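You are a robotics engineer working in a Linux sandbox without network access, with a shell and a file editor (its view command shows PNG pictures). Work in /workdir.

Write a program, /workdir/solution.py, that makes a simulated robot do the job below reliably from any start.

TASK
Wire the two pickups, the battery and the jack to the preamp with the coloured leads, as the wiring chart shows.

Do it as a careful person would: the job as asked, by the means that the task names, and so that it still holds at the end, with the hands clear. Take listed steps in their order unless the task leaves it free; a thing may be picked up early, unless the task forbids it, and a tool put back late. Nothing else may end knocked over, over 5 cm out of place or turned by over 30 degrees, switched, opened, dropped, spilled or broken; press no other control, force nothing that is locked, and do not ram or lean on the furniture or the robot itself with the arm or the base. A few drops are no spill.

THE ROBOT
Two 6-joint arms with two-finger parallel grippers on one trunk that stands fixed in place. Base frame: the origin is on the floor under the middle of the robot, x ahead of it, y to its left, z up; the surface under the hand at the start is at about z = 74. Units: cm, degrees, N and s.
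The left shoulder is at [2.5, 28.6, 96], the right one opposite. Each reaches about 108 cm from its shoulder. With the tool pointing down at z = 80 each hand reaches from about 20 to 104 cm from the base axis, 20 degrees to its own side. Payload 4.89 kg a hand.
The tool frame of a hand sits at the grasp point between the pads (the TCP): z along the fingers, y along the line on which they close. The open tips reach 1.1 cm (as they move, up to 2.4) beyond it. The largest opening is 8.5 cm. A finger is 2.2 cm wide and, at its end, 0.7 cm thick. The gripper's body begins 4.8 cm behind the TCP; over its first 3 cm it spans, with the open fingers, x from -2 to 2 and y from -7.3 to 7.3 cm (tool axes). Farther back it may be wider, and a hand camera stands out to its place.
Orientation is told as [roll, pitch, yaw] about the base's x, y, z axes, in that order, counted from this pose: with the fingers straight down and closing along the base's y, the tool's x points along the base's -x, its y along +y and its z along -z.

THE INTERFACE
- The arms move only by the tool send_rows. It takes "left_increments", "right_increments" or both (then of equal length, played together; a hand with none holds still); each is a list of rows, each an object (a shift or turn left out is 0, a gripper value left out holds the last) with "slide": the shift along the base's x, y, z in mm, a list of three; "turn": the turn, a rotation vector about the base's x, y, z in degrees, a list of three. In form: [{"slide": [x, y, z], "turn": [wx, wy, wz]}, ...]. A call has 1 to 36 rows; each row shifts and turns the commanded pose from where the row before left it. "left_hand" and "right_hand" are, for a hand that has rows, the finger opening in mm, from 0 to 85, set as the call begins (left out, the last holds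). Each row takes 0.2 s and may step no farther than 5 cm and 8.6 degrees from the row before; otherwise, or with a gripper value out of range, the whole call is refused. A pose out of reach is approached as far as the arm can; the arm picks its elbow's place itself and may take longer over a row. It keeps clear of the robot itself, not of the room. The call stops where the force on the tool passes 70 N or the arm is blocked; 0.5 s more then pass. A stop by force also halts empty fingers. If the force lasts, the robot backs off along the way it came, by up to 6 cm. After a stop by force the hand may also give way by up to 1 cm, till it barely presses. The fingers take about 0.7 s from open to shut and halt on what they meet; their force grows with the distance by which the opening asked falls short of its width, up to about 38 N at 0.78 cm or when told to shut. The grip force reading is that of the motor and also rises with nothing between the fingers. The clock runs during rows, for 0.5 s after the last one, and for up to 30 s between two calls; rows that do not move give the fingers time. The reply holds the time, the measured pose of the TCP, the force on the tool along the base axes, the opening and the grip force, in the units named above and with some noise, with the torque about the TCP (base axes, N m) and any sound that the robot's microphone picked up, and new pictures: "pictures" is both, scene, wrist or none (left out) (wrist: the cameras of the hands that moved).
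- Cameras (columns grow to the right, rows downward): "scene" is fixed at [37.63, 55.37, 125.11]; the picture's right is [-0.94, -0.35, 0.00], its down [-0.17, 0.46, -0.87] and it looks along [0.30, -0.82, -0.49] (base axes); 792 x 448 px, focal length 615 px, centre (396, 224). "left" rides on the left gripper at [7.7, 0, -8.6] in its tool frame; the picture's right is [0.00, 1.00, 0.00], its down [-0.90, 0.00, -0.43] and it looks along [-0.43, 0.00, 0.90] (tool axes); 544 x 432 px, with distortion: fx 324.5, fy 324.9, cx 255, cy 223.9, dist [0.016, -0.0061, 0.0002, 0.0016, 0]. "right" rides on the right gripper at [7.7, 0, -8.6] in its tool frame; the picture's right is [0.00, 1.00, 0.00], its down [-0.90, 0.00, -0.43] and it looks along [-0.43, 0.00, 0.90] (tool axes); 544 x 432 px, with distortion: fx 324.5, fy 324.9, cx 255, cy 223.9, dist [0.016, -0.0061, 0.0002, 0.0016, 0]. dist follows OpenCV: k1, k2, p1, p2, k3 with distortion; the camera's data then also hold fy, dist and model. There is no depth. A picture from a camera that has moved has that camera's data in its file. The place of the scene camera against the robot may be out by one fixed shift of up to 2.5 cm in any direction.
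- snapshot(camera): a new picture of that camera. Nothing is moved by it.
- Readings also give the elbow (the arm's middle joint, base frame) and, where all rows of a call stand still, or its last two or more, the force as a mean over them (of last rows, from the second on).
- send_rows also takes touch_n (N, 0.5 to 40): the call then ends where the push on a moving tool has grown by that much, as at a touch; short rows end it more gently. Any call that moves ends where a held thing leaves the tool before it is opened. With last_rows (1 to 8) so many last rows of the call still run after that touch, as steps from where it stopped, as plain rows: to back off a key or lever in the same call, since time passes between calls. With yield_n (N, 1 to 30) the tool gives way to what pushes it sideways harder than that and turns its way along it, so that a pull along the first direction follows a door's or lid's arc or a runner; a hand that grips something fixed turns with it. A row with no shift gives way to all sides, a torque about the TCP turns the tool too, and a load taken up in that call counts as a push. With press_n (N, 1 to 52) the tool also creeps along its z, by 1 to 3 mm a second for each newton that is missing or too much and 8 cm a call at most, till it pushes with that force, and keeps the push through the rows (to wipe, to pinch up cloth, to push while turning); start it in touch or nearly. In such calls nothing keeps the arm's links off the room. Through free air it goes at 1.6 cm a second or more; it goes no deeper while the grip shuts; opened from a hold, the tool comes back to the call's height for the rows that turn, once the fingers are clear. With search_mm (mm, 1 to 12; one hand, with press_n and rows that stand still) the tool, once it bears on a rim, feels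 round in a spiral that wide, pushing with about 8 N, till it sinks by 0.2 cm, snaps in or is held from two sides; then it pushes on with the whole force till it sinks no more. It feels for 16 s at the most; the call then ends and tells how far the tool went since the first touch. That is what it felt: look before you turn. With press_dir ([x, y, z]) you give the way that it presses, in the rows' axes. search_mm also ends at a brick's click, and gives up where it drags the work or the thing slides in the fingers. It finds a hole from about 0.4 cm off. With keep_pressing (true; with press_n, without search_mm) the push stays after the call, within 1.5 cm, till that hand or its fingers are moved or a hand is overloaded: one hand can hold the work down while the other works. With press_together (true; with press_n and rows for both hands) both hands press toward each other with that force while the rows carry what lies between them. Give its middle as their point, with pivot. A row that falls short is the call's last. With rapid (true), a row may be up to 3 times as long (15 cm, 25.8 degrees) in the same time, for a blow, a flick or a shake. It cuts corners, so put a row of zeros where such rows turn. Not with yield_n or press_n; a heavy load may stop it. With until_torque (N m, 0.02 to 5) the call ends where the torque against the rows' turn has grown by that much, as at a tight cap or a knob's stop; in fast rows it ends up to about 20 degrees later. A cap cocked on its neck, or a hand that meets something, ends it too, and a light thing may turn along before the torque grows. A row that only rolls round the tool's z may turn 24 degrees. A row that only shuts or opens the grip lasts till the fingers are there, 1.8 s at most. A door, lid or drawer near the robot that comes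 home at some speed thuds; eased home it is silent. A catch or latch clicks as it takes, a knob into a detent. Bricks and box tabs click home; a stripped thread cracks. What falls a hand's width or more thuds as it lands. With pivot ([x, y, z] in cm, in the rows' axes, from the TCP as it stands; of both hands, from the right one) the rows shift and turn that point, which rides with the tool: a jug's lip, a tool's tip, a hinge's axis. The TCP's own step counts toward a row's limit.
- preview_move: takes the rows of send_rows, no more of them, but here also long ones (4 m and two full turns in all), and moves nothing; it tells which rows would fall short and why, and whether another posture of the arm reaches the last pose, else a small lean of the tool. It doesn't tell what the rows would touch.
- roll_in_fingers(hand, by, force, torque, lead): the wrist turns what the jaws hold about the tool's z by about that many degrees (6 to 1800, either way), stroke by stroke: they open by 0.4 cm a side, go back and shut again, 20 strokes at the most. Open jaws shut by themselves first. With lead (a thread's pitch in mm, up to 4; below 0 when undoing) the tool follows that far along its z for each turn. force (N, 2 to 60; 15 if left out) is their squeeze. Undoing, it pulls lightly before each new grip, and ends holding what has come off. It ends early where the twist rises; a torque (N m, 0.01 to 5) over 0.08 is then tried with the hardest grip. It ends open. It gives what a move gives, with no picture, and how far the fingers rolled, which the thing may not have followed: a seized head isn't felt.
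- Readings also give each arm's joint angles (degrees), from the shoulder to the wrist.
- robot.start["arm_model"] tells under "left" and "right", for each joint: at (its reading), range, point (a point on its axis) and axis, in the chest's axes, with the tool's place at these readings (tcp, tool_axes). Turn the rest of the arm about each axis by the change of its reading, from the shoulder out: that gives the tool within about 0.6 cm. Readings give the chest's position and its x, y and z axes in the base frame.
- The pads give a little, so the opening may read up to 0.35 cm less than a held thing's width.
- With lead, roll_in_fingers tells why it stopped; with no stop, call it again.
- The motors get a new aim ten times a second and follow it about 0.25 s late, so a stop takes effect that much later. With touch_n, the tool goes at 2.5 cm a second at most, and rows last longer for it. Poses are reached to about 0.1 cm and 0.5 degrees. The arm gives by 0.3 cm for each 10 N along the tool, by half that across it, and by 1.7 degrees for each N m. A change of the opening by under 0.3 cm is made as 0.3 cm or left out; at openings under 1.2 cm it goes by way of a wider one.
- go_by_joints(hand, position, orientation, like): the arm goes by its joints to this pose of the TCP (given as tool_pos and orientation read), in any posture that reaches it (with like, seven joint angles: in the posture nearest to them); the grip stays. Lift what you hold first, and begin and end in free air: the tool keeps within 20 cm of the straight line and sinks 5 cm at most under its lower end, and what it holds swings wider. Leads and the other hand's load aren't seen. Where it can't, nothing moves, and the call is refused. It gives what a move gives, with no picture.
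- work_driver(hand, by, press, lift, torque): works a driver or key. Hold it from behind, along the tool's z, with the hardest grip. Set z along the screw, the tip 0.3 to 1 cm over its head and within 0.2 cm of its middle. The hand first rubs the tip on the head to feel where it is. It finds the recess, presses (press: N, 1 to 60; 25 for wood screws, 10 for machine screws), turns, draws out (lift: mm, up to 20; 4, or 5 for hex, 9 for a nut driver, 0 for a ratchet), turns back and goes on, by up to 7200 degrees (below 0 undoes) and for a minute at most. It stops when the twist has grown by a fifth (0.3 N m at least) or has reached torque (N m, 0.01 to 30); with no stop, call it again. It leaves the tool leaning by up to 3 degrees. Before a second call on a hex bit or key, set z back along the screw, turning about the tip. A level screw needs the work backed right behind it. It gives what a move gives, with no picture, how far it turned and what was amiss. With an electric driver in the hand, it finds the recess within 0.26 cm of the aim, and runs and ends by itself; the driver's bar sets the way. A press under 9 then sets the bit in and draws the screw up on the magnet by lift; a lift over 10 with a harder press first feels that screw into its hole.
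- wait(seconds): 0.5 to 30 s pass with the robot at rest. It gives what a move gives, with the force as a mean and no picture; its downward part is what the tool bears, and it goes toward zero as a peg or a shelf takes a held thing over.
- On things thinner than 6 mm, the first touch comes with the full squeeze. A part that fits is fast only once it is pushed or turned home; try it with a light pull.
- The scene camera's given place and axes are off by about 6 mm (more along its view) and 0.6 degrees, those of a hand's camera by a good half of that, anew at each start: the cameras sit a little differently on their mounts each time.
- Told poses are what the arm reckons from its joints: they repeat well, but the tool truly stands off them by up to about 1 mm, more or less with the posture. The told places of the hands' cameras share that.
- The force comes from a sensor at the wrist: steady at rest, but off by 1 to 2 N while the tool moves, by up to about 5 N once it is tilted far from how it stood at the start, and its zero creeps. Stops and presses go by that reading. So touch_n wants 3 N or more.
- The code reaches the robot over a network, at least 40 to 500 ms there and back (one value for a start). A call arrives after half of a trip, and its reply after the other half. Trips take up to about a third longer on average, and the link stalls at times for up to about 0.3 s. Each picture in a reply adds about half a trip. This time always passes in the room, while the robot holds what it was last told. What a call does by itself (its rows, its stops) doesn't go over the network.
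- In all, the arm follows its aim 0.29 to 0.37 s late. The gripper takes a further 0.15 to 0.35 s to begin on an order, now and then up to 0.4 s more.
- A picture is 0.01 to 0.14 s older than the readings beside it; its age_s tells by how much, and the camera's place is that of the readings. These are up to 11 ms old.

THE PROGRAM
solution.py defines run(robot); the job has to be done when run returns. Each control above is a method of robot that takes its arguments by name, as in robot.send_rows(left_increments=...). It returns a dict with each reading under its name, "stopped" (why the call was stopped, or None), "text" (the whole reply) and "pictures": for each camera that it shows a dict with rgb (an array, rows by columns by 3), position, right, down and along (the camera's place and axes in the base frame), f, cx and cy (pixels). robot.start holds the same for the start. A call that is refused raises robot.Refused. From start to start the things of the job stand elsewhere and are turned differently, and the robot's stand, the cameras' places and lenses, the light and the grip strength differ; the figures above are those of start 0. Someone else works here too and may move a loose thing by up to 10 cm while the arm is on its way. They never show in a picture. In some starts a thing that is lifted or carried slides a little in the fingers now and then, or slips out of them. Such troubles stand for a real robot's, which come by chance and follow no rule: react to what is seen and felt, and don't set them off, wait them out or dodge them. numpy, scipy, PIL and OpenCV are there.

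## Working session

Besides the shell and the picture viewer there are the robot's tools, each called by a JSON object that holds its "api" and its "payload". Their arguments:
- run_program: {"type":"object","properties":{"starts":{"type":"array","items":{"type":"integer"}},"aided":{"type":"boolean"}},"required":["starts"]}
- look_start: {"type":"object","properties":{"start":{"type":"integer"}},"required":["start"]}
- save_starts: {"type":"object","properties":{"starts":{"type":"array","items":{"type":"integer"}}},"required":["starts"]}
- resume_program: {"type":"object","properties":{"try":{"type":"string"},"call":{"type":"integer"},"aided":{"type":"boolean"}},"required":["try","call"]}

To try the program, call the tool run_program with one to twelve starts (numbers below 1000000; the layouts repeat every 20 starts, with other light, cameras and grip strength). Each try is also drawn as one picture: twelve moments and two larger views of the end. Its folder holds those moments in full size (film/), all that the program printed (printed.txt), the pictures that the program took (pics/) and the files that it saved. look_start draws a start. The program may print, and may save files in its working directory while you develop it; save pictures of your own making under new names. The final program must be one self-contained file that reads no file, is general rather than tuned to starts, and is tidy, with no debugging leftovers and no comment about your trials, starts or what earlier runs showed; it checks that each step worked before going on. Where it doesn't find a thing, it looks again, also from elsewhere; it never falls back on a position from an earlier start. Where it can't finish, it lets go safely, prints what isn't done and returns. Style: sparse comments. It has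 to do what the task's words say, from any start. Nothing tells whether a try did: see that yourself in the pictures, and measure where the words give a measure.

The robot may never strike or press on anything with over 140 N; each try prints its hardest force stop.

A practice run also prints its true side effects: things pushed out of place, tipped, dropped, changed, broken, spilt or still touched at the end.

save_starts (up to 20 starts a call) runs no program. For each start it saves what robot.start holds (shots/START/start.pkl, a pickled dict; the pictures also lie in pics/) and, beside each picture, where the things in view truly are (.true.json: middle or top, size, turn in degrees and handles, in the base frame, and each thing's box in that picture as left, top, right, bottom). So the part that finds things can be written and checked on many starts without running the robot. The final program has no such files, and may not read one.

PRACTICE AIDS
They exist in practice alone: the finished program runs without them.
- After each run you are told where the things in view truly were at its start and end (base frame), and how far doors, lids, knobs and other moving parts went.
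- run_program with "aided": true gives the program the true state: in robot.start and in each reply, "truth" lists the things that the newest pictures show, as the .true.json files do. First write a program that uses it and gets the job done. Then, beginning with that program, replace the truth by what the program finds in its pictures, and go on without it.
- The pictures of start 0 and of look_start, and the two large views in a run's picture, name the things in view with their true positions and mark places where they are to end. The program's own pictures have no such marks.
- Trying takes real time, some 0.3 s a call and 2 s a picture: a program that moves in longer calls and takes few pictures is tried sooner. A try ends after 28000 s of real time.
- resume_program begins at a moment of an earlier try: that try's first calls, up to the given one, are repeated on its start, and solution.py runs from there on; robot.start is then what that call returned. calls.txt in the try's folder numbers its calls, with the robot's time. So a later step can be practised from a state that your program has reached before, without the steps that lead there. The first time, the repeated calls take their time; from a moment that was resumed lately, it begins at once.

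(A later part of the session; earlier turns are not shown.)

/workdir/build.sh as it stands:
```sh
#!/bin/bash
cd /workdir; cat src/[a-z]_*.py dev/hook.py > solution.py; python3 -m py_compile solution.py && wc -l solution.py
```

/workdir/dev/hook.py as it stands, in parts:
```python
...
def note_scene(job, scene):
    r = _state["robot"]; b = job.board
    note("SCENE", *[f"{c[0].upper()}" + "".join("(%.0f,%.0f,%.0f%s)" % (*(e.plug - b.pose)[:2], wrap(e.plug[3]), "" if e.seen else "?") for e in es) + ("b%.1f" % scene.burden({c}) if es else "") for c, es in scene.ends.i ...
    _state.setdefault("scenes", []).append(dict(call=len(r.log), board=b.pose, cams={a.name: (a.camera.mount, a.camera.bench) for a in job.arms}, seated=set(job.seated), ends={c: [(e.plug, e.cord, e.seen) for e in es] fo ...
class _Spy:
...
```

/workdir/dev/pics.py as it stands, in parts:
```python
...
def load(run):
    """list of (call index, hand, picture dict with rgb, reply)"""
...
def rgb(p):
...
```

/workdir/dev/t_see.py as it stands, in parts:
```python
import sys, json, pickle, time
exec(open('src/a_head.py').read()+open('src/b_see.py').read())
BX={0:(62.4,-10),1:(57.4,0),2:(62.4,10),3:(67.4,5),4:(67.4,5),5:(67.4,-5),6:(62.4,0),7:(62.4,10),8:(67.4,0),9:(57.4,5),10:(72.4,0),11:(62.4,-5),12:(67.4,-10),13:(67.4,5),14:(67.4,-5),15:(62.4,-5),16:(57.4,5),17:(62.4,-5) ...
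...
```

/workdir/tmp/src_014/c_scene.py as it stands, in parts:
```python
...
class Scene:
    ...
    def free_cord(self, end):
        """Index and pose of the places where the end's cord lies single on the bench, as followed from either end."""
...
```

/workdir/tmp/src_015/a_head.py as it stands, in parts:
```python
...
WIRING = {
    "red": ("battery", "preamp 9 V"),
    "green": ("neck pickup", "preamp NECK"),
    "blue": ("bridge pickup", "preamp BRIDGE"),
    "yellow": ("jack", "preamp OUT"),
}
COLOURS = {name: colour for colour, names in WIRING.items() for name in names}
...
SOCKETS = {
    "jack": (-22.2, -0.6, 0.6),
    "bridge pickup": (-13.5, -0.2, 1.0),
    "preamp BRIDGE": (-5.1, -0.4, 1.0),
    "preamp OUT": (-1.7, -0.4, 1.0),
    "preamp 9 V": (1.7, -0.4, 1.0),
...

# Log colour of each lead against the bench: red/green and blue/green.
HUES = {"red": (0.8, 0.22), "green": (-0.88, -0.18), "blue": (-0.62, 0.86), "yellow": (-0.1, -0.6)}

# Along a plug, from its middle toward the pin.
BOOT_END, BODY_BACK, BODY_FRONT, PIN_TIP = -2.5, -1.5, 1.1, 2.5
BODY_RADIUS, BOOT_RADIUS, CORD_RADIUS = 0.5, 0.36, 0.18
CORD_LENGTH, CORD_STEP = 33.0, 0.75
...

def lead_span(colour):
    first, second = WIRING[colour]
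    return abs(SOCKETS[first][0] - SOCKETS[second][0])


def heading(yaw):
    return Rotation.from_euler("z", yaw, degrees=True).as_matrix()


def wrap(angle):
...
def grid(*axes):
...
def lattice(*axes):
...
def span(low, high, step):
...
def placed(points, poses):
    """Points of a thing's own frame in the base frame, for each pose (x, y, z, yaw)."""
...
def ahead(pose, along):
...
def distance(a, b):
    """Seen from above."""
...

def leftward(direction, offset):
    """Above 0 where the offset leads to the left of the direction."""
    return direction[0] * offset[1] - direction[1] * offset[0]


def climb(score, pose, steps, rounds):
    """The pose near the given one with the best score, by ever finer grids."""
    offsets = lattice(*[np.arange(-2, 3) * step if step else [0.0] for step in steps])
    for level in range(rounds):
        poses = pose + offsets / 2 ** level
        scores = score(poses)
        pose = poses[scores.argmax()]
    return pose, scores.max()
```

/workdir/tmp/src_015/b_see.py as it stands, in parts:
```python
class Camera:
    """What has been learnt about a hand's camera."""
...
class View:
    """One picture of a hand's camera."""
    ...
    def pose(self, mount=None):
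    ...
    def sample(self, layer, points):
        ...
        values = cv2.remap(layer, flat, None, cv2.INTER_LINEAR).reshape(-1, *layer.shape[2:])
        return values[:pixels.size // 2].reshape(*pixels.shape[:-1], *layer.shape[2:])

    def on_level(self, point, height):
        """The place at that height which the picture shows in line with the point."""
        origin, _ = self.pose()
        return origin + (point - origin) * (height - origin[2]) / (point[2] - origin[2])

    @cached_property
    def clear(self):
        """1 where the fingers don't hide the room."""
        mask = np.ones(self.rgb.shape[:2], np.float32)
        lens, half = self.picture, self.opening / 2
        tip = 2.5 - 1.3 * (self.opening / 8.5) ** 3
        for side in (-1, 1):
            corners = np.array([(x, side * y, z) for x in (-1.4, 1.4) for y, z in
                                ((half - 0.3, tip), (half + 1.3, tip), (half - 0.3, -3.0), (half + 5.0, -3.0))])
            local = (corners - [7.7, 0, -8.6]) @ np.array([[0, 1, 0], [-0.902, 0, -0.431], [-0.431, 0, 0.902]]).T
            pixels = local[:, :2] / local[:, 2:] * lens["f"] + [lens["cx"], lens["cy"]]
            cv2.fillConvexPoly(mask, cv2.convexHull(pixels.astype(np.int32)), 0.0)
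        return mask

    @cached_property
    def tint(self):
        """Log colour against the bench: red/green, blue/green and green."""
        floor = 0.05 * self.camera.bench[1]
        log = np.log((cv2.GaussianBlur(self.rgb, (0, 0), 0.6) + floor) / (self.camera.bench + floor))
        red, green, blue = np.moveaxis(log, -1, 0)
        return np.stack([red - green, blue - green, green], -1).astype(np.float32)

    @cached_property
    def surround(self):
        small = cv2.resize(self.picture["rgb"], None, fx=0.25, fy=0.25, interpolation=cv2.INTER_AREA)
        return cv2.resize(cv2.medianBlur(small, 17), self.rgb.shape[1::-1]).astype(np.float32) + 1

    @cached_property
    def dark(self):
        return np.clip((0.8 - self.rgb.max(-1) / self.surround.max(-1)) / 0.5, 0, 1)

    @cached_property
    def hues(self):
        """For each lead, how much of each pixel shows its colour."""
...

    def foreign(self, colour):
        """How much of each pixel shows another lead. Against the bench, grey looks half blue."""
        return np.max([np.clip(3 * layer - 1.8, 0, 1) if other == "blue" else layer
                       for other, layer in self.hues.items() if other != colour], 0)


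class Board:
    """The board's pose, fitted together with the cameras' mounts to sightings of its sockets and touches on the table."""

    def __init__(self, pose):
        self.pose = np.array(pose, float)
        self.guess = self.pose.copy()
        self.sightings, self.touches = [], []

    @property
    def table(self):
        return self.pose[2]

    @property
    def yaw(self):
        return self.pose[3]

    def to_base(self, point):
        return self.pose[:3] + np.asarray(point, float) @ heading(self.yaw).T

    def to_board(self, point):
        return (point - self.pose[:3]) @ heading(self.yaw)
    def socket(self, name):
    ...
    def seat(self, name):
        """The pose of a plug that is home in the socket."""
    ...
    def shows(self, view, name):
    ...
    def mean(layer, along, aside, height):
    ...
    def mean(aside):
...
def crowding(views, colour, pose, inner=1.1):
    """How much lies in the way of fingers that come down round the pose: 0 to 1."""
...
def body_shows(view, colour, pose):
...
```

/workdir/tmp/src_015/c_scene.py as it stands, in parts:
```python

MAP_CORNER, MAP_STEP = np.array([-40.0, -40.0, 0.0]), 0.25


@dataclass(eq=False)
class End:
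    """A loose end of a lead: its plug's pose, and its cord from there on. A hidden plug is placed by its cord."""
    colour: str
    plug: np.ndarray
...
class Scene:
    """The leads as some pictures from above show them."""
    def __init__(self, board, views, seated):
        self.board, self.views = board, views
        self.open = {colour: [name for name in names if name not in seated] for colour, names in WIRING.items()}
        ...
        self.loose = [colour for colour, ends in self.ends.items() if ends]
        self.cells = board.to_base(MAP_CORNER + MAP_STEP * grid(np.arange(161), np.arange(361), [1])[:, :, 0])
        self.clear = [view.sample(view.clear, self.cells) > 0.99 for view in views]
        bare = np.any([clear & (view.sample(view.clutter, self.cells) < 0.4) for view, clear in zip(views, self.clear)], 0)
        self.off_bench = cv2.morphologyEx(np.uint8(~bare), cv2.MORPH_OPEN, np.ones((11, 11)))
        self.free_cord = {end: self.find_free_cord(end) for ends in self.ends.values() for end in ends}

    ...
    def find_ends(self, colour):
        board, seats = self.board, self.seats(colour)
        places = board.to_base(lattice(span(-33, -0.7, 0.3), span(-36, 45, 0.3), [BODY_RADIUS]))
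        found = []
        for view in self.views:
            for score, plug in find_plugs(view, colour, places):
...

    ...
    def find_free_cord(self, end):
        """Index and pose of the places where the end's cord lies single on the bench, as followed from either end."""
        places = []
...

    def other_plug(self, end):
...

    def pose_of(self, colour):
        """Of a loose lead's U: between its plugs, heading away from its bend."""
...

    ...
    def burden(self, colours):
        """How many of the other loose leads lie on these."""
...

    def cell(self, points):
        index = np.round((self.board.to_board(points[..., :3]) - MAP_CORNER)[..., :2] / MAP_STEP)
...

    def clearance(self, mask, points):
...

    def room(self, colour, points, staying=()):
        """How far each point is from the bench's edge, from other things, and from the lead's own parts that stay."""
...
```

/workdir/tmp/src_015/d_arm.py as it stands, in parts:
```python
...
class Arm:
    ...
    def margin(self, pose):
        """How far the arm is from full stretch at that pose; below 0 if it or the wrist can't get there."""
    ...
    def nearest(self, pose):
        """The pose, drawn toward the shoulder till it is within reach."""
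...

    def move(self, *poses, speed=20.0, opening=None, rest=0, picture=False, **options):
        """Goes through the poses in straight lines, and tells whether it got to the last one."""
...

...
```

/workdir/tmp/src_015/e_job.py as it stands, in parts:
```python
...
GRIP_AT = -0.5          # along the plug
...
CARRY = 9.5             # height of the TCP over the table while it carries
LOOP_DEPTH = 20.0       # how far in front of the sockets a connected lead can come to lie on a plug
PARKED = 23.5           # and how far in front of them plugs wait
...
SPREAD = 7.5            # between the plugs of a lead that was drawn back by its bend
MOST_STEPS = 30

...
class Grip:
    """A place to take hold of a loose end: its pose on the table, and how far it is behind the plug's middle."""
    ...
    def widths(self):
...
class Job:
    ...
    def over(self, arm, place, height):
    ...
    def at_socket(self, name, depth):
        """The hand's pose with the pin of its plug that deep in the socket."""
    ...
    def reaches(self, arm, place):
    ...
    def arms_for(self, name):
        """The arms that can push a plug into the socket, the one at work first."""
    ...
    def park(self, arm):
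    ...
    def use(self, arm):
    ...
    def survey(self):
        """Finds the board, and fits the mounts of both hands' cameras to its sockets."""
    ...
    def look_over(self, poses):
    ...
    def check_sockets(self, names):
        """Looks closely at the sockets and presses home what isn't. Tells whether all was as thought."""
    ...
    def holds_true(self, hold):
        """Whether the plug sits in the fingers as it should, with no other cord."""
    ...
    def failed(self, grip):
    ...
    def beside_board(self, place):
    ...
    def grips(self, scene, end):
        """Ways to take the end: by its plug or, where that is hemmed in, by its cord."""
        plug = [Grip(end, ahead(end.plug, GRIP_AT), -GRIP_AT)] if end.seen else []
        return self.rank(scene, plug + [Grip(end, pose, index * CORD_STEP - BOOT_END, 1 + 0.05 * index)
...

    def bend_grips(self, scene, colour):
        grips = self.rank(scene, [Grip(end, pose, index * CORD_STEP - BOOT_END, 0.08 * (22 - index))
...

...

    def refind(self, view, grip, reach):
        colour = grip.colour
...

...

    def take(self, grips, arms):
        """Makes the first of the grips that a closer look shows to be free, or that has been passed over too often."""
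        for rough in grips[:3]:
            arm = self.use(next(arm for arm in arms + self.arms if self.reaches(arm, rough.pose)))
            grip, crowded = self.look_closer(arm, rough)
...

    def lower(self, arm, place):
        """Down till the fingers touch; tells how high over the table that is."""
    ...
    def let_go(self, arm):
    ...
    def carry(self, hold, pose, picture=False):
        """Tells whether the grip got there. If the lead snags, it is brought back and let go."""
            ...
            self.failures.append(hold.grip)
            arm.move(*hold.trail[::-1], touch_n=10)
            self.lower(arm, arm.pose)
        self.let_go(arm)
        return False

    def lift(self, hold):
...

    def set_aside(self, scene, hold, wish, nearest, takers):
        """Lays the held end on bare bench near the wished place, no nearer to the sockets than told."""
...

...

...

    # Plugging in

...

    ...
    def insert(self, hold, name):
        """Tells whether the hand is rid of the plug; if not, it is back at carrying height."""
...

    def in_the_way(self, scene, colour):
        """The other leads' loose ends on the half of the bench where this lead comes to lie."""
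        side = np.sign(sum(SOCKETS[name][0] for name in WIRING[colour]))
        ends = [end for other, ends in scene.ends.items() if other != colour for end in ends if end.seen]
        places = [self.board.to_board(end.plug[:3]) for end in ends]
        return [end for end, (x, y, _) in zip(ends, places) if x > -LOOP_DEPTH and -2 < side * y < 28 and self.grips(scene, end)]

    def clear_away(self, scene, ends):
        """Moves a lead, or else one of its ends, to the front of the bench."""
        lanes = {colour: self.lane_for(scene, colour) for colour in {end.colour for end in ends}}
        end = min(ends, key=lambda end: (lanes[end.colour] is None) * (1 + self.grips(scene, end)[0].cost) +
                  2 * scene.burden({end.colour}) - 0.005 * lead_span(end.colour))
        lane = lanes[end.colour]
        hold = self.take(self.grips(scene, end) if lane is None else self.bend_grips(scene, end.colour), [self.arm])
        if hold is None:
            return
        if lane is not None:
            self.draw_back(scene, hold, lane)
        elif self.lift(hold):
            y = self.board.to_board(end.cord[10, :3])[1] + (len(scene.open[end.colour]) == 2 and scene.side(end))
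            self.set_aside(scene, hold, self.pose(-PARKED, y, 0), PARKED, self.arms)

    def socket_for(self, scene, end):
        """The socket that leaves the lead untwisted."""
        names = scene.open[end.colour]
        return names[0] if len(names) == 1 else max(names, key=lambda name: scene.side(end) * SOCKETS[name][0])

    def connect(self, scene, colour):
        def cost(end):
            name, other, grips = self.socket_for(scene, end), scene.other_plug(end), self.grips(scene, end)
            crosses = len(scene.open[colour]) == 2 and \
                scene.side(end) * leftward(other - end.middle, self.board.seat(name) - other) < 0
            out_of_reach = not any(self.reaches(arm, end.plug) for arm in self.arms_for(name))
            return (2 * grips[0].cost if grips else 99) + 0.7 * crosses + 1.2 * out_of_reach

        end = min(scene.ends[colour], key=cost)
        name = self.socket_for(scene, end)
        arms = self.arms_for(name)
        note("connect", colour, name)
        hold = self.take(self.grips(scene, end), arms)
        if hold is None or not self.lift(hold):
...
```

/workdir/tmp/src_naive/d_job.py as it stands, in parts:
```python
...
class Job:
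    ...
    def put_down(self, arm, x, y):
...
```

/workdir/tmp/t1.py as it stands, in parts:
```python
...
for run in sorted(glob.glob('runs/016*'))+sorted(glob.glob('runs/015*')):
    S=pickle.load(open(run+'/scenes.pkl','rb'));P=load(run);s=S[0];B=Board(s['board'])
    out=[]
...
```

View /workdir/tmp/m.png

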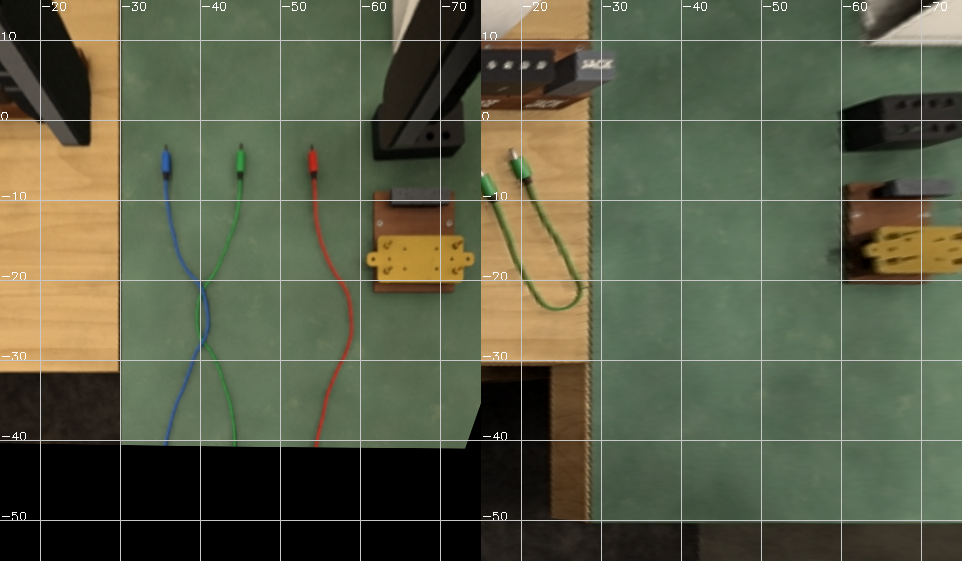

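```bash
cd /workdir && python3 - <<'E'
import re
def sub(path, old, new, count=1):
    s=open(path).read()
    assert s.count(old)>=1, (path, old[:60])
    open(path,'w').write(s.replace(old,new,count))
def cut(path, start, stop, new=''):
    s=open(path).read(); i=s.index(start); j=s.index(stop,i) if stop else len(s)
    open(path,'w').write(s[:i]+new+s[j:])

A,B,C,D,E_='src/a_head.py','src/b_see.py','src/c_scene.py','src/d_arm.py','src/e_job.py'
sub(A,'''# Log colour of each lead against the bench: red/green and blue/green.
HUES = {"red": (0.8, 0.22), "green": (-0.88, -0.18), "blue": (-0.62, 0.86), "yellow": (-0.1, -0.6)}
''','''# Log colour against the bench (red/green, blue/green) of each lead, and of the side table that joins it on the right.
HUES = {"red": (0.8, 0.22), "green": (-0.88, -0.18), "blue": (-0.62, 0.86), "yellow": (-0.1, -0.6)}
SIDE_HUE = np.float32([-0.41, 0.21])
SIDE_TABLE = -30.0
''')
cut(A,'def leftward','def climb')
cut(A,'def lead_span','def heading')

cut(B,'    @cached_property\n    def tint','    @cached_property\n    def surround','''    def log_colour(self, rgb):
        """Against the bench: red/green, blue/green and green."""
        floor = 0.05 * self.camera.bench[1]
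        red, green, blue = np.moveaxis(np.log((rgb + floor) / (self.camera.bench + floor)), -1, 0)
        return np.stack([red - green, blue - green, green], -1).astype(np.float32)

    @cached_property
    def tint(self):
        return self.log_colour(cv2.GaussianBlur(self.rgb, (0, 0), 0.6))

''')
cut(B,'    @cached_property\n    def hues','    def foreign','''    @cached_property
    def on_side_table(self):
        return np.uint8(np.linalg.norm(self.log_colour(self.surround)[..., :2] - SIDE_HUE, axis=-1) < 0.15)

    @cached_property
    def hues(self):
        """For each lead, how much of each pixel shows its colour."""
        ground = self.on_side_table[..., None] * SIDE_HUE
        seen = (self.tint[..., :2] - ground).view(np.complex64)[..., 0]
        layers = {}
        for colour, hue in HUES.items():
            ratio = seen / (np.float32(hue) - ground).view(np.complex64)[..., 0]
            along, across = ratio.real, np.abs(ratio.imag)
            layers[colour] = np.clip((along - 0.15) / 0.6, 0, 1) * np.clip(2 - 4 * across / np.maximum(along, 0.5), 0, 1)
        lit = self.rgb[..., :2].sum(-1) / self.surround[..., :2].sum(-1)
        layers["yellow"] *= np.clip((lit - 0.6) / 0.3, 0, 1)
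        return layers

    @cached_property
    def clutter(self):
        """1 where something other than a bare top shows."""
        ground = cv2.dilate(self.on_side_table, np.ones((17, 17)))[..., None] * SIDE_HUE
        apart = np.minimum(*[np.linalg.norm(self.tint[..., :2] - hue, axis=-1) for hue in (0, ground)])
        return np.clip((apart - 0.16) / 0.2, 0, 1)

''')

sub(C,'np.array([-40.0, -40.0, 0.0]), 0.25','np.array([-54.0, -64.0, 0.0]), 0.25')
sub(C,'grid(np.arange(161), np.arange(361), [1])','grid(np.arange(217), np.arange(457), [1])')
sub(C,'''    @property
    def middle(self):
        return self.cord[len(self.cord) // 2]
''','''    @property
    def side(self):
        """1 if the set bend in the cord's middle makes this the left leg of a U, else -1."""
        return 1 if self.cord[27:33, 3].mean() > self.cord[12:18, 3].mean() else -1
''')
sub(C,'''        places = board.to_base(lattice(span(-33, -0.7, 0.3), span(-36, 45, 0.3), [BODY_RADIUS]))
''','''        places = lattice(span(-48, -0.7, 0.3), span(-58, 45, 0.3), [BODY_RADIUS])
        places = board.to_base(places[(places[:, 0] > -33) | (places[:, 1] < SIDE_TABLE)])
''')
cut(C,'    def pose_of','    def cell','''    def far_half(self, end):
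        """Points along the lead from its middle to the pin of its other plug."""
        return np.vstack([end.cord[len(end.cord) // 2:, :3], placed([[BOOT_END, 0, 0], [PIN_TIP, 0, 0]], self.other_plug(end))])

''')
cut(C,'    def room(',None,'''    def room(self, colour, points, staying=None):
        """How far each point is from the edge, from other things, and from the lead's own part that stays."""
        taken = self.off_top.copy()
        for view, clear in zip(self.views, self.clear):
            own = cv2.dilate(view.hues[colour], np.ones((5, 5))) > 0.2
            taken |= clear & (view.sample(view.clutter * ~own, self.cells) > 0.4)
        if staying is not None:
            cv2.polylines(taken, [self.cell(staying)[:, ::-1].copy()], False, 1, 3)
        return self.clearance(taken, points)
''')
for p in (C,E_): sub(p,'off_bench','off_top',99)
sub(C,'lies single on the bench','lies single on a top')

sub(D,'''    def move(self, *poses''','''    def leaning(self, pose):
        """The pose, with the fingers tilted forward as far as it takes to reach it."""
        poses = [pose + [0, 0, 0, 0, tilt] for tilt in range(0, 50, 5)]
        return next((lean for lean in poses if self.margin(lean) > 1.5), None) if max(map(self.margin, poses)) > 1.5 else max(poses, key=self.margin)

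    def move(self, *poses''')
sub(D,'''        return next((lean for lean in poses if self.margin(lean) > 1.5), None) if max(map(self.margin, poses)) > 1.5 else max(poses, key=self.margin)
''','''        return max(poses, key=lambda lean: min(self.margin(lean), 1.5))
''')

cut(E_,'LOOP_DEPTH = 20.0','MOST_STEPS','''HOISTED = 47.0          # and while a whole lead hangs from one plug
STRIDE = 4.25           # between the poses of a way along which a hanging lead is laid down
WAY_HEIGHTS = (36.0, 32.0, 28.0, 24.0, 20.0, 16.0, 12.5, 10.5, CARRY)
LOOP_DEPTH = 20.0       # how far in front of the sockets a connected lead can come to lie on a plug
''')
cut(E_,'    def bend_grips','    def refind')
cut(E_,'        plug = [Grip(end, ahead','    def refind','''        grips = [Grip(end, pose, index * CORD_STEP - BOOT_END, 1 + 0.05 * index) for index, pose in scene.free_cord[end] if index % 2]
        if end.seen:
            grips.append(Grip(end, ahead(end.plug, GRIP_AT), -GRIP_AT))
        for grip in grips:
            grip.cost += 0.9 * self.failed(grip) + (0.6 if grip.on_plug else 3) * crowding(scene.views, grip.colour, grip.pose)
        return sorted((grip for grip in grips if not self.beside_board(grip.pose) and
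                       any(self.reaches(arm, grip.pose) for arm in self.arms)), key=lambda grip: grip.cost)

''')
sub(E_,'Ways to take the end: by its plug or, where that is hemmed in, by its cord.','Where to take the end, the best first: by its plug or, where that is hemmed in, by its cord.')
sub(E_,'def take(self, grips, arms):','def take(self, grips, wanted):')
sub(E_,'for arm in arms + self.arms if self.reaches(arm, rough.pose)','for arm in [wanted] + self.arms if self.reaches(arm, rough.pose)')
cut(E_,'    def set_aside','    # Plugging in','''    def put_down(self, arm):
        self.lower(arm, arm.pose)
        self.let_go(arm)

    def set_aside(self, scene, hold, wish, taker, staying):
        """Lays the held end on a bare spot near the wished place, within reach of the taker."""
        arm, grip = hold.arm, hold.grip
        turns = lattice(span(-27, -7.5, 0.75), span(-48, 27, 0.75), [0], span(-60, 60, 20))
        poses = np.column_stack([self.board.to_base(turns[:, :3]), turns[:, 3] + self.board.yaw])
        back, apart = min(grip.back, 7), distance(poses, staying[-2])
        points = placed(lattice(np.r_[span(BOOT_END - 1, PIN_TIP - 0.5, 0.5), -back], [0], [0]), poses)
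        free, inside = scene.room(grip.colour, points, staying).min(-1), scene.clearance(scene.off_top, points).min(-1)
        tried = [failure.pose for failure in self.failures if failure.colour == grip.colour]
        costs = (-np.minimum(free, 3.2) + 2 * np.maximum(2.2 - free, 0) + 1.5 * np.maximum(2.5 - inside, 0)
                 + 0.12 * distance(poses, wish) + 0.006 * np.abs(turns[:, 3])
                 + 0.5 * np.maximum(apart - 27, 0) + 0.4 * np.maximum(6 - apart, 0)
                 + sum(0.5 * np.maximum(3 - distance(poses, pose), 0) for pose in tried))
        places = (ahead(pose, -back) for pose in poses[np.argsort(costs)] if self.reaches(taker, ahead(pose, 3)))
        place = next((place for place in places if self.reaches(arm, place)), grip.pose)
        note("aside", grip.colour, ahead(place, back) - self.board.pose)
        if self.carry(hold, self.over(arm, place, CARRY)):
            self.put_down(arm)

    # Moving a whole lead through the air

    def way_to(self, place, slant=0.0, bend=0.0):
        """Poses over the table, from where a lead's lower plug comes to lie to the place for its held one."""
        steps = np.arange(len(WAY_HEIGHTS) + 1)
        yaws = place[3] + slant * steps.clip(0, 1) + bend * ((steps - 2.5) / 3).clip(0, 1)
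        moves = -STRIDE * np.array([heading(yaw)[:, 0] for yaw in (yaws[1:] + yaws[:-1]) / 2])
        points = np.cumsum([[*place[:2], self.board.table], *moves], 0)
        return np.column_stack([points, yaws])[::-1]

    def poses_along(self, arm, way):
        return [arm.leaning(np.array([*place[:2], self.board.table + height, place[3], 0]))
                for place, height in zip([way[1], *way[1:]], (HOISTED - 3, *WAY_HEIGHTS))]

    def way_aside(self, scene, colour):
        """The clearest straight way on the side table."""
        lanes = span(SIDE_TABLE - 21, SIDE_TABLE - 6, 1)
        ways = np.array([self.way_to(self.pose(-5, y, 0)) for y in lanes])
        free = scene.room(colour, np.linspace(ways[:, 0], ways[:, -1], 40))
        return ways[np.argmax(np.minimum(free.min(0), 7) + np.minimum(free[-5:].min(0), 4) - 0.02 * lanes)]

    def way_to_socket(self, scene, arm, name):
        """Cost and way that leave the lead's other plug on a bare spot, on the side of its own socket."""
        colour = COLOURS[name]
        other = next(other for other in WIRING[colour] if other != name)
        side = np.sign(SOCKETS[name][0] - SOCKETS[other][0])
        slants, turns = lattice(span(0, 45, 7.5), span(60, 150, 10)).T
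        ways = np.array([self.way_to(self.at_socket(name, -1.2), side * slant, side * (turn - slant)) for slant, turn in zip(slants, turns)])
        tails = ways[:, 0] + [0, 0, 0, 180]
        free = scene.room(colour, placed(lattice(span(BOOT_END - 1, PIN_TIP, 0.5), [0], [0]), tails)).min(-1)
        inside = scene.clearance(scene.off_top, ways[:, :-3]).min(-1)
        costs = (np.maximum(4.5 - free, 0) * 0.4 + np.maximum(2.5 - free, 0) + 0.5 * np.maximum(6 - inside, 0)
                 + 0.004 * np.abs(turns - 100) + 0.004 * np.abs(slants - 15)
                 + [0.6 * (not any(self.reaches(taker, tail) for taker in self.arms_for(other))) for tail in tails])
        for index in np.argsort(costs):
            if min(map(arm.margin, self.poses_along(arm, ways[index]))) > 0.3:
                return costs[index], ways[index]
        return 9.0, ways[costs.argmin()]

    def lay(self, hold, way):
        """Hoists the lead till it hangs clear of all others and lets it down along the way. Tells whether it is still held."""
        arm = hold.arm
        x, y, _ = self.board.to_board(hold.grip.end.cord[:24, :3].mean(0))
        x = np.clip(x + 2, -18, -12)
        if not self.carry(hold, arm.nearest(arm.leaning(self.pose(x, y, HOISTED, arm.pose[3] - self.board.yaw)))):
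            return False
        above, *down = self.poses_along(arm, way)
        corner = self.pose(x, self.board.to_board(above[:3])[1], HOISTED, above[3] - self.board.yaw)
        note("lay", hold.grip.colour, way[0] - self.board.pose, way[-1] - self.board.pose, arm.pose[4], above[4])
        arm.move(arm.nearest(arm.leaning(corner)), above, speed=9, rest=5)
        arm.move(*down, speed=7)
        hold.trail = [arm.pose]
        if arm.width < 0.6 * hold.grip.widths[0]:
            self.let_go(arm)
        return arm.opening == 0

''')
sub(E_,'''            arm.move(*hold.trail[::-1], touch_n=10)
            self.lower(arm, arm.pose)
        self.let_go(arm)
        return False''','''            arm.move(*hold.trail[::-1], touch_n=10)
            self.lower(arm, arm.pose)
        self.let_go(arm)
        return False''')
cut(E_,'    def in_the_way',None,'''    def in_the_way(self, scene, colour):
        """The other loose leads with a plug on the half of the bench where this one comes to lie."""
        def covered(end):
            x, y, _ = self.board.to_board(end.plug[:3])
            return end.seen and x > -LOOP_DEPTH and -2 < half_of(colour) * y < 28

        whole = [other for other in scene.loose if len(scene.open[other]) == 2]
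        return [other for other in whole if colour in whole and other != colour and any(map(covered, scene.ends[other]))]

    def effort(self, scene, end, arm):
        """Of getting the end's plug into that hand."""
        grips = self.grips(scene, end)
        return ((2 * grips[0].cost if grips else 99) + 1.2 * (not self.reaches(arm, end.plug)) + 0.2 * (arm is not self.arm) +
                0.003 * abs(wrap(end.plug[3] - self.board.yaw)))

    def pick_up(self, scene, end, arm, wish):
        """The end's plug, lifted in that hand. Or None, with the end laid where that may go better."""
        hold = self.take(self.grips(scene, end), arm)
        if hold is None or not self.lift(hold):
            return None
        if hold.arm is arm and self.holds_true(hold):
            return hold
        self.set_aside(scene, hold, wish, arm, scene.far_half(end))
        self.set_down[end.colour] += hold.grip.on_plug and hold.arm is arm
        return None

    def clear_away(self, scene, colours):
        """Lays one of the leads on the side table, by choice one that lies near the bench's edge."""
        arm = self.arms[1]
        end = min((end for colour in colours for end in scene.ends[colour]),
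                  key=lambda end: self.effort(scene, end, arm) + 0.05 * self.board.to_board(end.plug[:3])[0])
        hold = self.pick_up(scene, end, arm, end.plug)
        if hold is not None and self.lay(hold, self.way_aside(scene, end.colour)):
            self.put_down(arm)

    def plans(self, scene, colour):
        """Cost, end, socket, arm and way (if the lead is wholly loose) of each plan to plug in one end."""
        names = scene.open[colour]
        for end in scene.ends[colour]:
            name = max(names, key=lambda name: end.side * SOCKETS[name][0])
            for arm in self.arms_for(name):
                cost, way = self.way_to_socket(scene, arm, name) if len(names) == 2 else (0, None)
                yield cost + self.effort(scene, end, arm), end, name, arm, way

    def connect(self, scene, colour):
        cost, end, name, arm, way = min(self.plans(scene, colour), key=lambda plan: plan[0])
        before = self.pose(-12, SOCKETS[name][0], 0)
        note("connect", colour, name, arm.name, cost)
        hold = self.pick_up(scene, end, arm, before if way is None else end.plug)
        if hold is not None and (way is None or self.lay(hold, way)) and not self.insert(hold, name):
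            self.set_aside(scene, hold, before, arm, scene.far_half(end) if way is None else way[4::-1])
            self.set_down[colour] += 1

    def next_lead(self, scene):
        """First a lead that is begun, then one with few others in its way, one of the left half, and one near its sockets."""
        def rank(colour):
            way = min(distance(end.plug, self.board.socket(name)) for end in scene.ends[colour] for name in scene.open[colour])
            return len(scene.open[colour]), len(self.in_the_way(scene, colour)), -half_of(colour), way

        return min(scene.loose, key=rank, default=None)

    def scene(self, views):
        """The leads in these views and, where it matters, in further ones."""
        scene = Scene(self.board, views, self.seated)
        colour = self.next_lead(scene)
        if colour is None or self.in_the_way(scene, colour) or \\
                min(self.board.to_board(end.plug[:3])[1] for end in scene.ends[colour]) < SIDE_TABLE:
            self.use(self.arms[1])
            scene = Scene(self.board, views + self.look_over([(-18, -44, 30), (-34, -44, 30)]), self.seated)
        if any(not any(end.seen for end in ends) for ends in scene.ends.values()):
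            scene = Scene(self.board, scene.views + self.look_over([(-24, 0, 24), (-9, 12, 22), (-9, -12, 22)]), self.seated)
        return scene

    def step(self):
        """Does the next thing, and tells whether the job is done."""
        views = self.look_over([(-21, 14, 34), (-21, -13, 34)])
        filled = {name for name, colour in COLOURS.items() if any(body_shows(view, colour, self.board.seat(name)) for view in views)}
        if not self.check_sockets(sorted(filled ^ self.seated)):
            return False
        if len(self.seated) == len(SOCKETS):
            return self.check_sockets(sorted(SOCKETS, key=lambda name: -self.arm.side * SOCKETS[name][0]))
        scene = self.scene(views)
        note_scene(self, scene)
        colour = self.next_lead(scene)
        self.idle = self.idle + 1 if colour is None else 0
        if colour is not None:
            others = self.in_the_way(scene, colour)
            if others:
                self.clear_away(scene, others)
            else:
                self.connect(scene, colour)
        return False

    def run(self):
        done = False
        try:
            done = self.survey() and any(self.step() for _ in range(MOST_STEPS) if self.idle < 3)
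        except Exception as error:
            note(_tb.format_exc())
            print("Stopped:", error)
        if self.arm.opening == 0:
            self.put_down(self.arm)
        self.park(self.arm)
        if done:
            print("All four leads are connected.")
        else:
            print("Not done. Sockets without a plug that is known to be home:", ", ".join(name for name in SOCKETS if name not in self.seated))


def run(robot):
    Job(robot).run()
''')
sub(A,'def heading(','''def half_of(colour):
    """1 if the lead belongs on the left half of the board, else -1."""
    return np.sign(sum(SOCKETS[name][0] for name in WIRING[colour]))


def heading(''')
sub(E_,'''        if any(not any(end.seen for end in ends) for ends in scene.ends.values()):
''','''            colour = self.next_lead(scene)
        if colour is None or not any(end.seen for end in scene.ends[colour]):
''')
H='dev/hook.py'
sub(H,'''"".join("(%.0f,%.0f,%.0f%s)" % (*(e.plug - b.pose)[:2], wrap(e.plug[3]), "" if e.seen else "?") for e in es) + ("b%.1f" % scene.burden({c}) if es else "")''','''"".join("(%.0f,%.0f,%.0f%s%s)" % (*(e.plug - b.pose)[:2], wrap(e.plug[3]), " LR"[e.side], "" if e.seen else "?") for e in es)''')
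sub(H,'dict(call=len(r.log), ','dict(call=len(r.log), views=[v.picture["position"] for v in scene.views], ')
E
./build.sh
cat > dev/replay.py <<'E'
"""dev/replay.py RUN[,RUN] [k ...]: plans again on the overviews of a run"""
import sys,time; sys.path.insert(0,'/workdir/dev')
from pics import *
exec(open('solution.py').read().split('import pickle as _pickle')[0])
def note(*a): print('   ',*[np.round(x,1) if isinstance(x,(np.ndarray,float)) else x for x in a])
def views_of(s,P):
    Q=[q for q in P if q[0]<=s['call'] and q[1]!='scene']
    if 'views' in s: Q=[[q for q in Q if np.allclose(q[2]['position'],v)][-1] for v in s['views']]
    else: Q=Q[-2:]
    vs=[]
    for i,h,p,r in Q:
        c=Camera();c.mount,c.bench=s['cams'][h];vs.append(View(rgb(p),c))
    return vs,h
def job_at(run,k,P=None):
    S=pickle.load(open(run+'/scenes.pkl','rb'));P=P or load(run);s=S[k]
    st=pickle.load(open(f"shots/{int(run.split('start')[1])%60}/start.pkl",'rb'))
    class Rb: start=st
    J=Job(Rb);J.board=Board(s['board']);J.seated=set(s['seated']);vs,h=views_of(s,P)
    J.arm=J.arms[h=='right']
    return J,Scene(J.board,vs,J.seated)
if __name__=='__main__':
  for run in sys.argv[1].split(','):
    for k in map(int,sys.argv[2:]):
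        t0=time.time();J,sc=job_at(run,k);b=J.board;t1=time.time()
        c=J.next_lead(sc)
        print(run,k,*[f"{c[0].upper()}" + "".join("(%.0f,%.0f,%.0f%s%s)" % (*(e.plug - b.pose)[:2], wrap(e.plug[3]), " LR"[e.side], "" if e.seen else "?") for e in es) for c, es in sc.ends.items()], '->',c,c and J.in_the_way(sc,c))
        if c:
            for cost,e,name,arm,way in J.plans(sc,c): print('     %.2f'%cost,(e.plug-b.pose)[:2].round(),name,arm.name,way is not None and (way[0]-b.pose).round())
        print('     %.1f+%.1fs'%(t1-t0,time.time()-t1))
E
cat > dev/scenes.py <<'E'
"""dev/scenes.py RUN[,RUN] [first last]: rectified overviews with the found ends"""
from replay import *
a,b=(int(sys.argv[2]),int(sys.argv[3])) if len(sys.argv)>2 else (0,20)
ims=[]
for run in sys.argv[1].split(','):
  S=pickle.load(open(run+'/scenes.pkl','rb'));P=load(run)
  for k,s in list(enumerate(S))[a:b]:
    B=Board(s['board']);vs,_=views_of(s,P);sc=4.6
    G=B.to_base(grid(span(-48,4,1/sc)[::-1],span(-62,38,1/sc)[::-1],[.25])[:,:,0])
    w=np.array([(v.sample(v.clear,G)>.99)/(1+distance(G,v.pose()[0]+[14,0,0])) for v in vs]).argmax(0)
    im=np.take_along_axis(np.array([v.sample(v.rgb,G) for v in vs]),w[None,...,None],0)[0].clip(0,255).astype(np.uint8)[...,::-1].copy()
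    for c,es in s['ends'].items():
        for plug,cord,seen in es:
            q=B.to_board(plug[:3]);cv2.circle(im,(int((38-q[1])*sc),int((4-q[0])*sc)),12,(255,255,255) if seen else (255,0,255),1)
    cv2.putText(im,f"{run.split('start')[1]} / {k}: call {s['call']}",(4,im.shape[0]-5),0,.5,(255,0,255));ims.append(im)
while len(ims)%4: ims.append(ims[0]*0)
cv2.imwrite('tmp/m.png',np.vstack([np.hstack(ims[k:k+4]) for k in range(0,len(ims),4)]))
E
python3 dev/replay.py runs/015_start60,runs/015_start61,runs/015_start67,runs/015_start72,runs/015_start73,runs/015_start78 0; python3 dev/replay.py runs/015_start61 2; python3 dev/replay.py runs/016_start7,runs/016_start13 3
```

```text
1215 solution.py
runs/015_start60 0 R(-10,-9,-2R)(-10,-5,-1L) G(-10,-16,29L)(-7,-20,29R) B(-5,12,-2R)(-5,17,-4L) Y(-17,16,-2L)(-18,11,-2R) -> red ['blue', 'yellow']
     0.05 [-10.  -9.] preamp 9 V left [-22.  28.   0. -90.]
     0.25 [-10.  -9.] preamp 9 V right [-22.  28.   0. -90.]
     0.00 [-10.  -5.] battery left [-18.  -5.   0. 100.]
     0.20 [-10.  -5.] battery right [-18.  -5.   0. 100.]
     3.9+0.6s
runs/015_start61 0 R(-10,-3,18L)(-9,-7,18R) G(-16,-11,-18L)(-18,-16,-19R) B(-11,8,6L)(-10,3,6R) Y(-11,17,-26R)(-8,21,-25L) -> red ['blue', 'yellow']
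     0.18 [-10.  -3.] battery left [-11.  -5.   0. 120.]
     0.30 [-9. -7.] preamp 9 V left [ -12.   33.    0. -110.]
     2.90 [-9. -7.] preamp 9 V right [-29.  26.   0. -70.]
     3.9+0.5s
runs/015_start67 0 R(-11,-7,-38R)(-8,-3,-31L) G(-8,-24,-29R)(-6,-20,-28L) B(-7,11,9L)(-6,7,4R) Y(-17,16,2L)(-17,11,5R) -> red ['blue', 'yellow']
     0.15 [-11.  -7.] preamp 9 V left [-22.  28.   0. -90.]
     9.31 [-11.  -7.] preamp 9 V right [-22.  28.   0. -90.]
     0.09 [-8. -3.] battery left [-18.  -5.   0. 100.]
     3.7+0.9s
runs/015_start72 0 R(-5,-7,-8R)(-4,-2,-8L) G(-9,-16,22L)(-7,-21,21R) B(-13,-6,8R)(-13,-1,4L) Y(-11,18,-29L)(-13,13,-29R) -> red ['blue', 'yellow']
     1.40 [-5. -7.] preamp 9 V left [ -12.   28.    0. -120.]
     4.24 [-5. -7.] preamp 9 V right [-23.  27.   0. -90.]
     4.23 [-4. -2.] battery left [-30.   1.   0.  70.]
     3.4+0.7s
runs/015_start73 0 R(-11,-9,-49L)(-8,-4,1R) G(-11,-18,-26L)(-12,-22,-26R) B(-6,-1,4R)(-6,3,5L) Y(-9,13,-9R)(-9,18,-8L) -> red ['blue', 'yellow']
     0.55 [-11.  -9.] battery left [-10. -10.   0. 110.]
     0.07 [-8. -4.] preamp 9 V left [-22.  29.   0. -90.]
     9.20 [-8. -4.] preamp 9 V right [-22.  29.   0. -90.]
     3.3+0.8s
runs/015_start78 0 R(-9,-2,20L)(-7,-6,14R) G(-9,-19,-19R)(-8,-15,-15L) B(-11,2,-15R)(-9,7,-14L) Y(-14,18,-4L)(-14,13,-5R) -> red ['blue', 'yellow']
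     0.10 [-9. -2.] battery left [-15.  -4.   0. 110.]
     0.08 [-7. -6.] preamp 9 V left [-22.  28.   0. -90.]
     9.24 [-7. -6.] preamp 9 V right [-22.  28.   0. -90.]
     3.8+0.9s
runs/015_start61 2 R(-10,-3,18L)(-9,-7,18R) G(-16,-11,-18L)(-18,-16,-18R) B(-25,8,0L)(-24,1,-2R) Y(-25,24,14R)(-25,17,10R) -> red []
     0.09 [-10.  -3.] battery left [-15.  -4.   0. 110.]
     0.13 [-9. -7.] preamp 9 V left [ -12.   27.    0. -120.]
     4.14 [-9. -7.] preamp 9 V right [-28.  28.   0. -70.]
     3.7+0.7s
runs/016_start7 3 R G(-6,-45,1L)(-41,-46,-158R?) B(-6,-36,4R)(-40,-33,135L?) Y(-17,15,1L)(-17,11,1R) -> yellow []
     0.04 [-17.  15.] preamp OUT right [-15. -28.   0. 110.]
     0.27 [-17.  15.] preamp OUT left [-16. -27.   0. 110.]
     0.03 [-17.  11.] jack right [ -19.    3.    0. -100.]
     0.23 [-17.  11.] jack left [ -19.    3.    0. -100.]
     2.8+0.5s
runs/016_start13 3 R G(-5,-45,4L)(-41,-46,-162R?) B(-6,-36,0L)(-41,-36,-173R?) Y(-9,13,-9R)(-9,18,-8L) -> yellow []
     0.03 [-9. 13.] jack right [ -18.    5.    0. -100.]
     1.29 [-9. 18.] preamp OUT right [-16. -27.   0. 110.]
     0.96 [-9. 18.] preamp OUT left [-27. -24.   0.  80.]
     2.5+0.6s
```

```bash
cd /workdir && python3 - <<'E'
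def sub(path, old, new, count=1):
    s=open(path).read()
    assert s.count(old)>=1, (path, old[:60])
    open(path,'w').write(s.replace(old,new,count))
C='src/c_scene.py'
sub(C,'''        self.off_top = cv2.morphologyEx(np.uint8(~bare), cv2.MORPH_OPEN, np.ones((11, 11)))
''','''        tray = np.all(board.to_board(self.cells)[..., :2] > TRAY_CORNER, -1)
        self.off_top = cv2.morphologyEx(np.uint8(~bare | tray), cv2.MORPH_OPEN, np.ones((11, 11)))
''')
sub(C,'''0.25


@dataclass''','''0.25
TRAY_CORNER = (-18.0, 30.0)     # of the tray with small parts, which has the bench's colour


@dataclass''')
E
./build.sh; python3 dev/replay.py runs/015_start61,runs/015_start67 0
```

```text
1217 solution.py
runs/015_start61 0 R(-10,-3,18L)(-9,-7,18R) G(-16,-11,-18L)(-18,-16,-19R) B(-11,8,6L)(-10,3,6R) Y(-11,17,-26R)(-8,21,-25L) -> red ['blue', 'yellow']
     0.18 [-10.  -3.] battery left [-11.  -5.   0. 120.]
     2.44 [-9. -7.] preamp 9 V left [  -5.   19.    0. -150.]
     2.90 [-9. -7.] preamp 9 V right [-29.  26.   0. -70.]
     3.9+0.4s
runs/015_start67 0 R(-11,-7,-38R)(-8,-3,-31L) G(-8,-24,-29R)(-6,-20,-28L) B(-7,11,9L)(-6,7,4R) Y(-17,16,2L)(-17,11,5R) -> red ['blue', 'yellow']
     0.18 [-11.  -7.] preamp 9 V left [-23.  27.   0. -90.]
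     9.31 [-11.  -7.] preamp 9 V right [-23.  27.   0. -90.]
     0.09 [-8. -3.] battery left [-18.  -5.   0. 100.]
     3.6+0.8s
```

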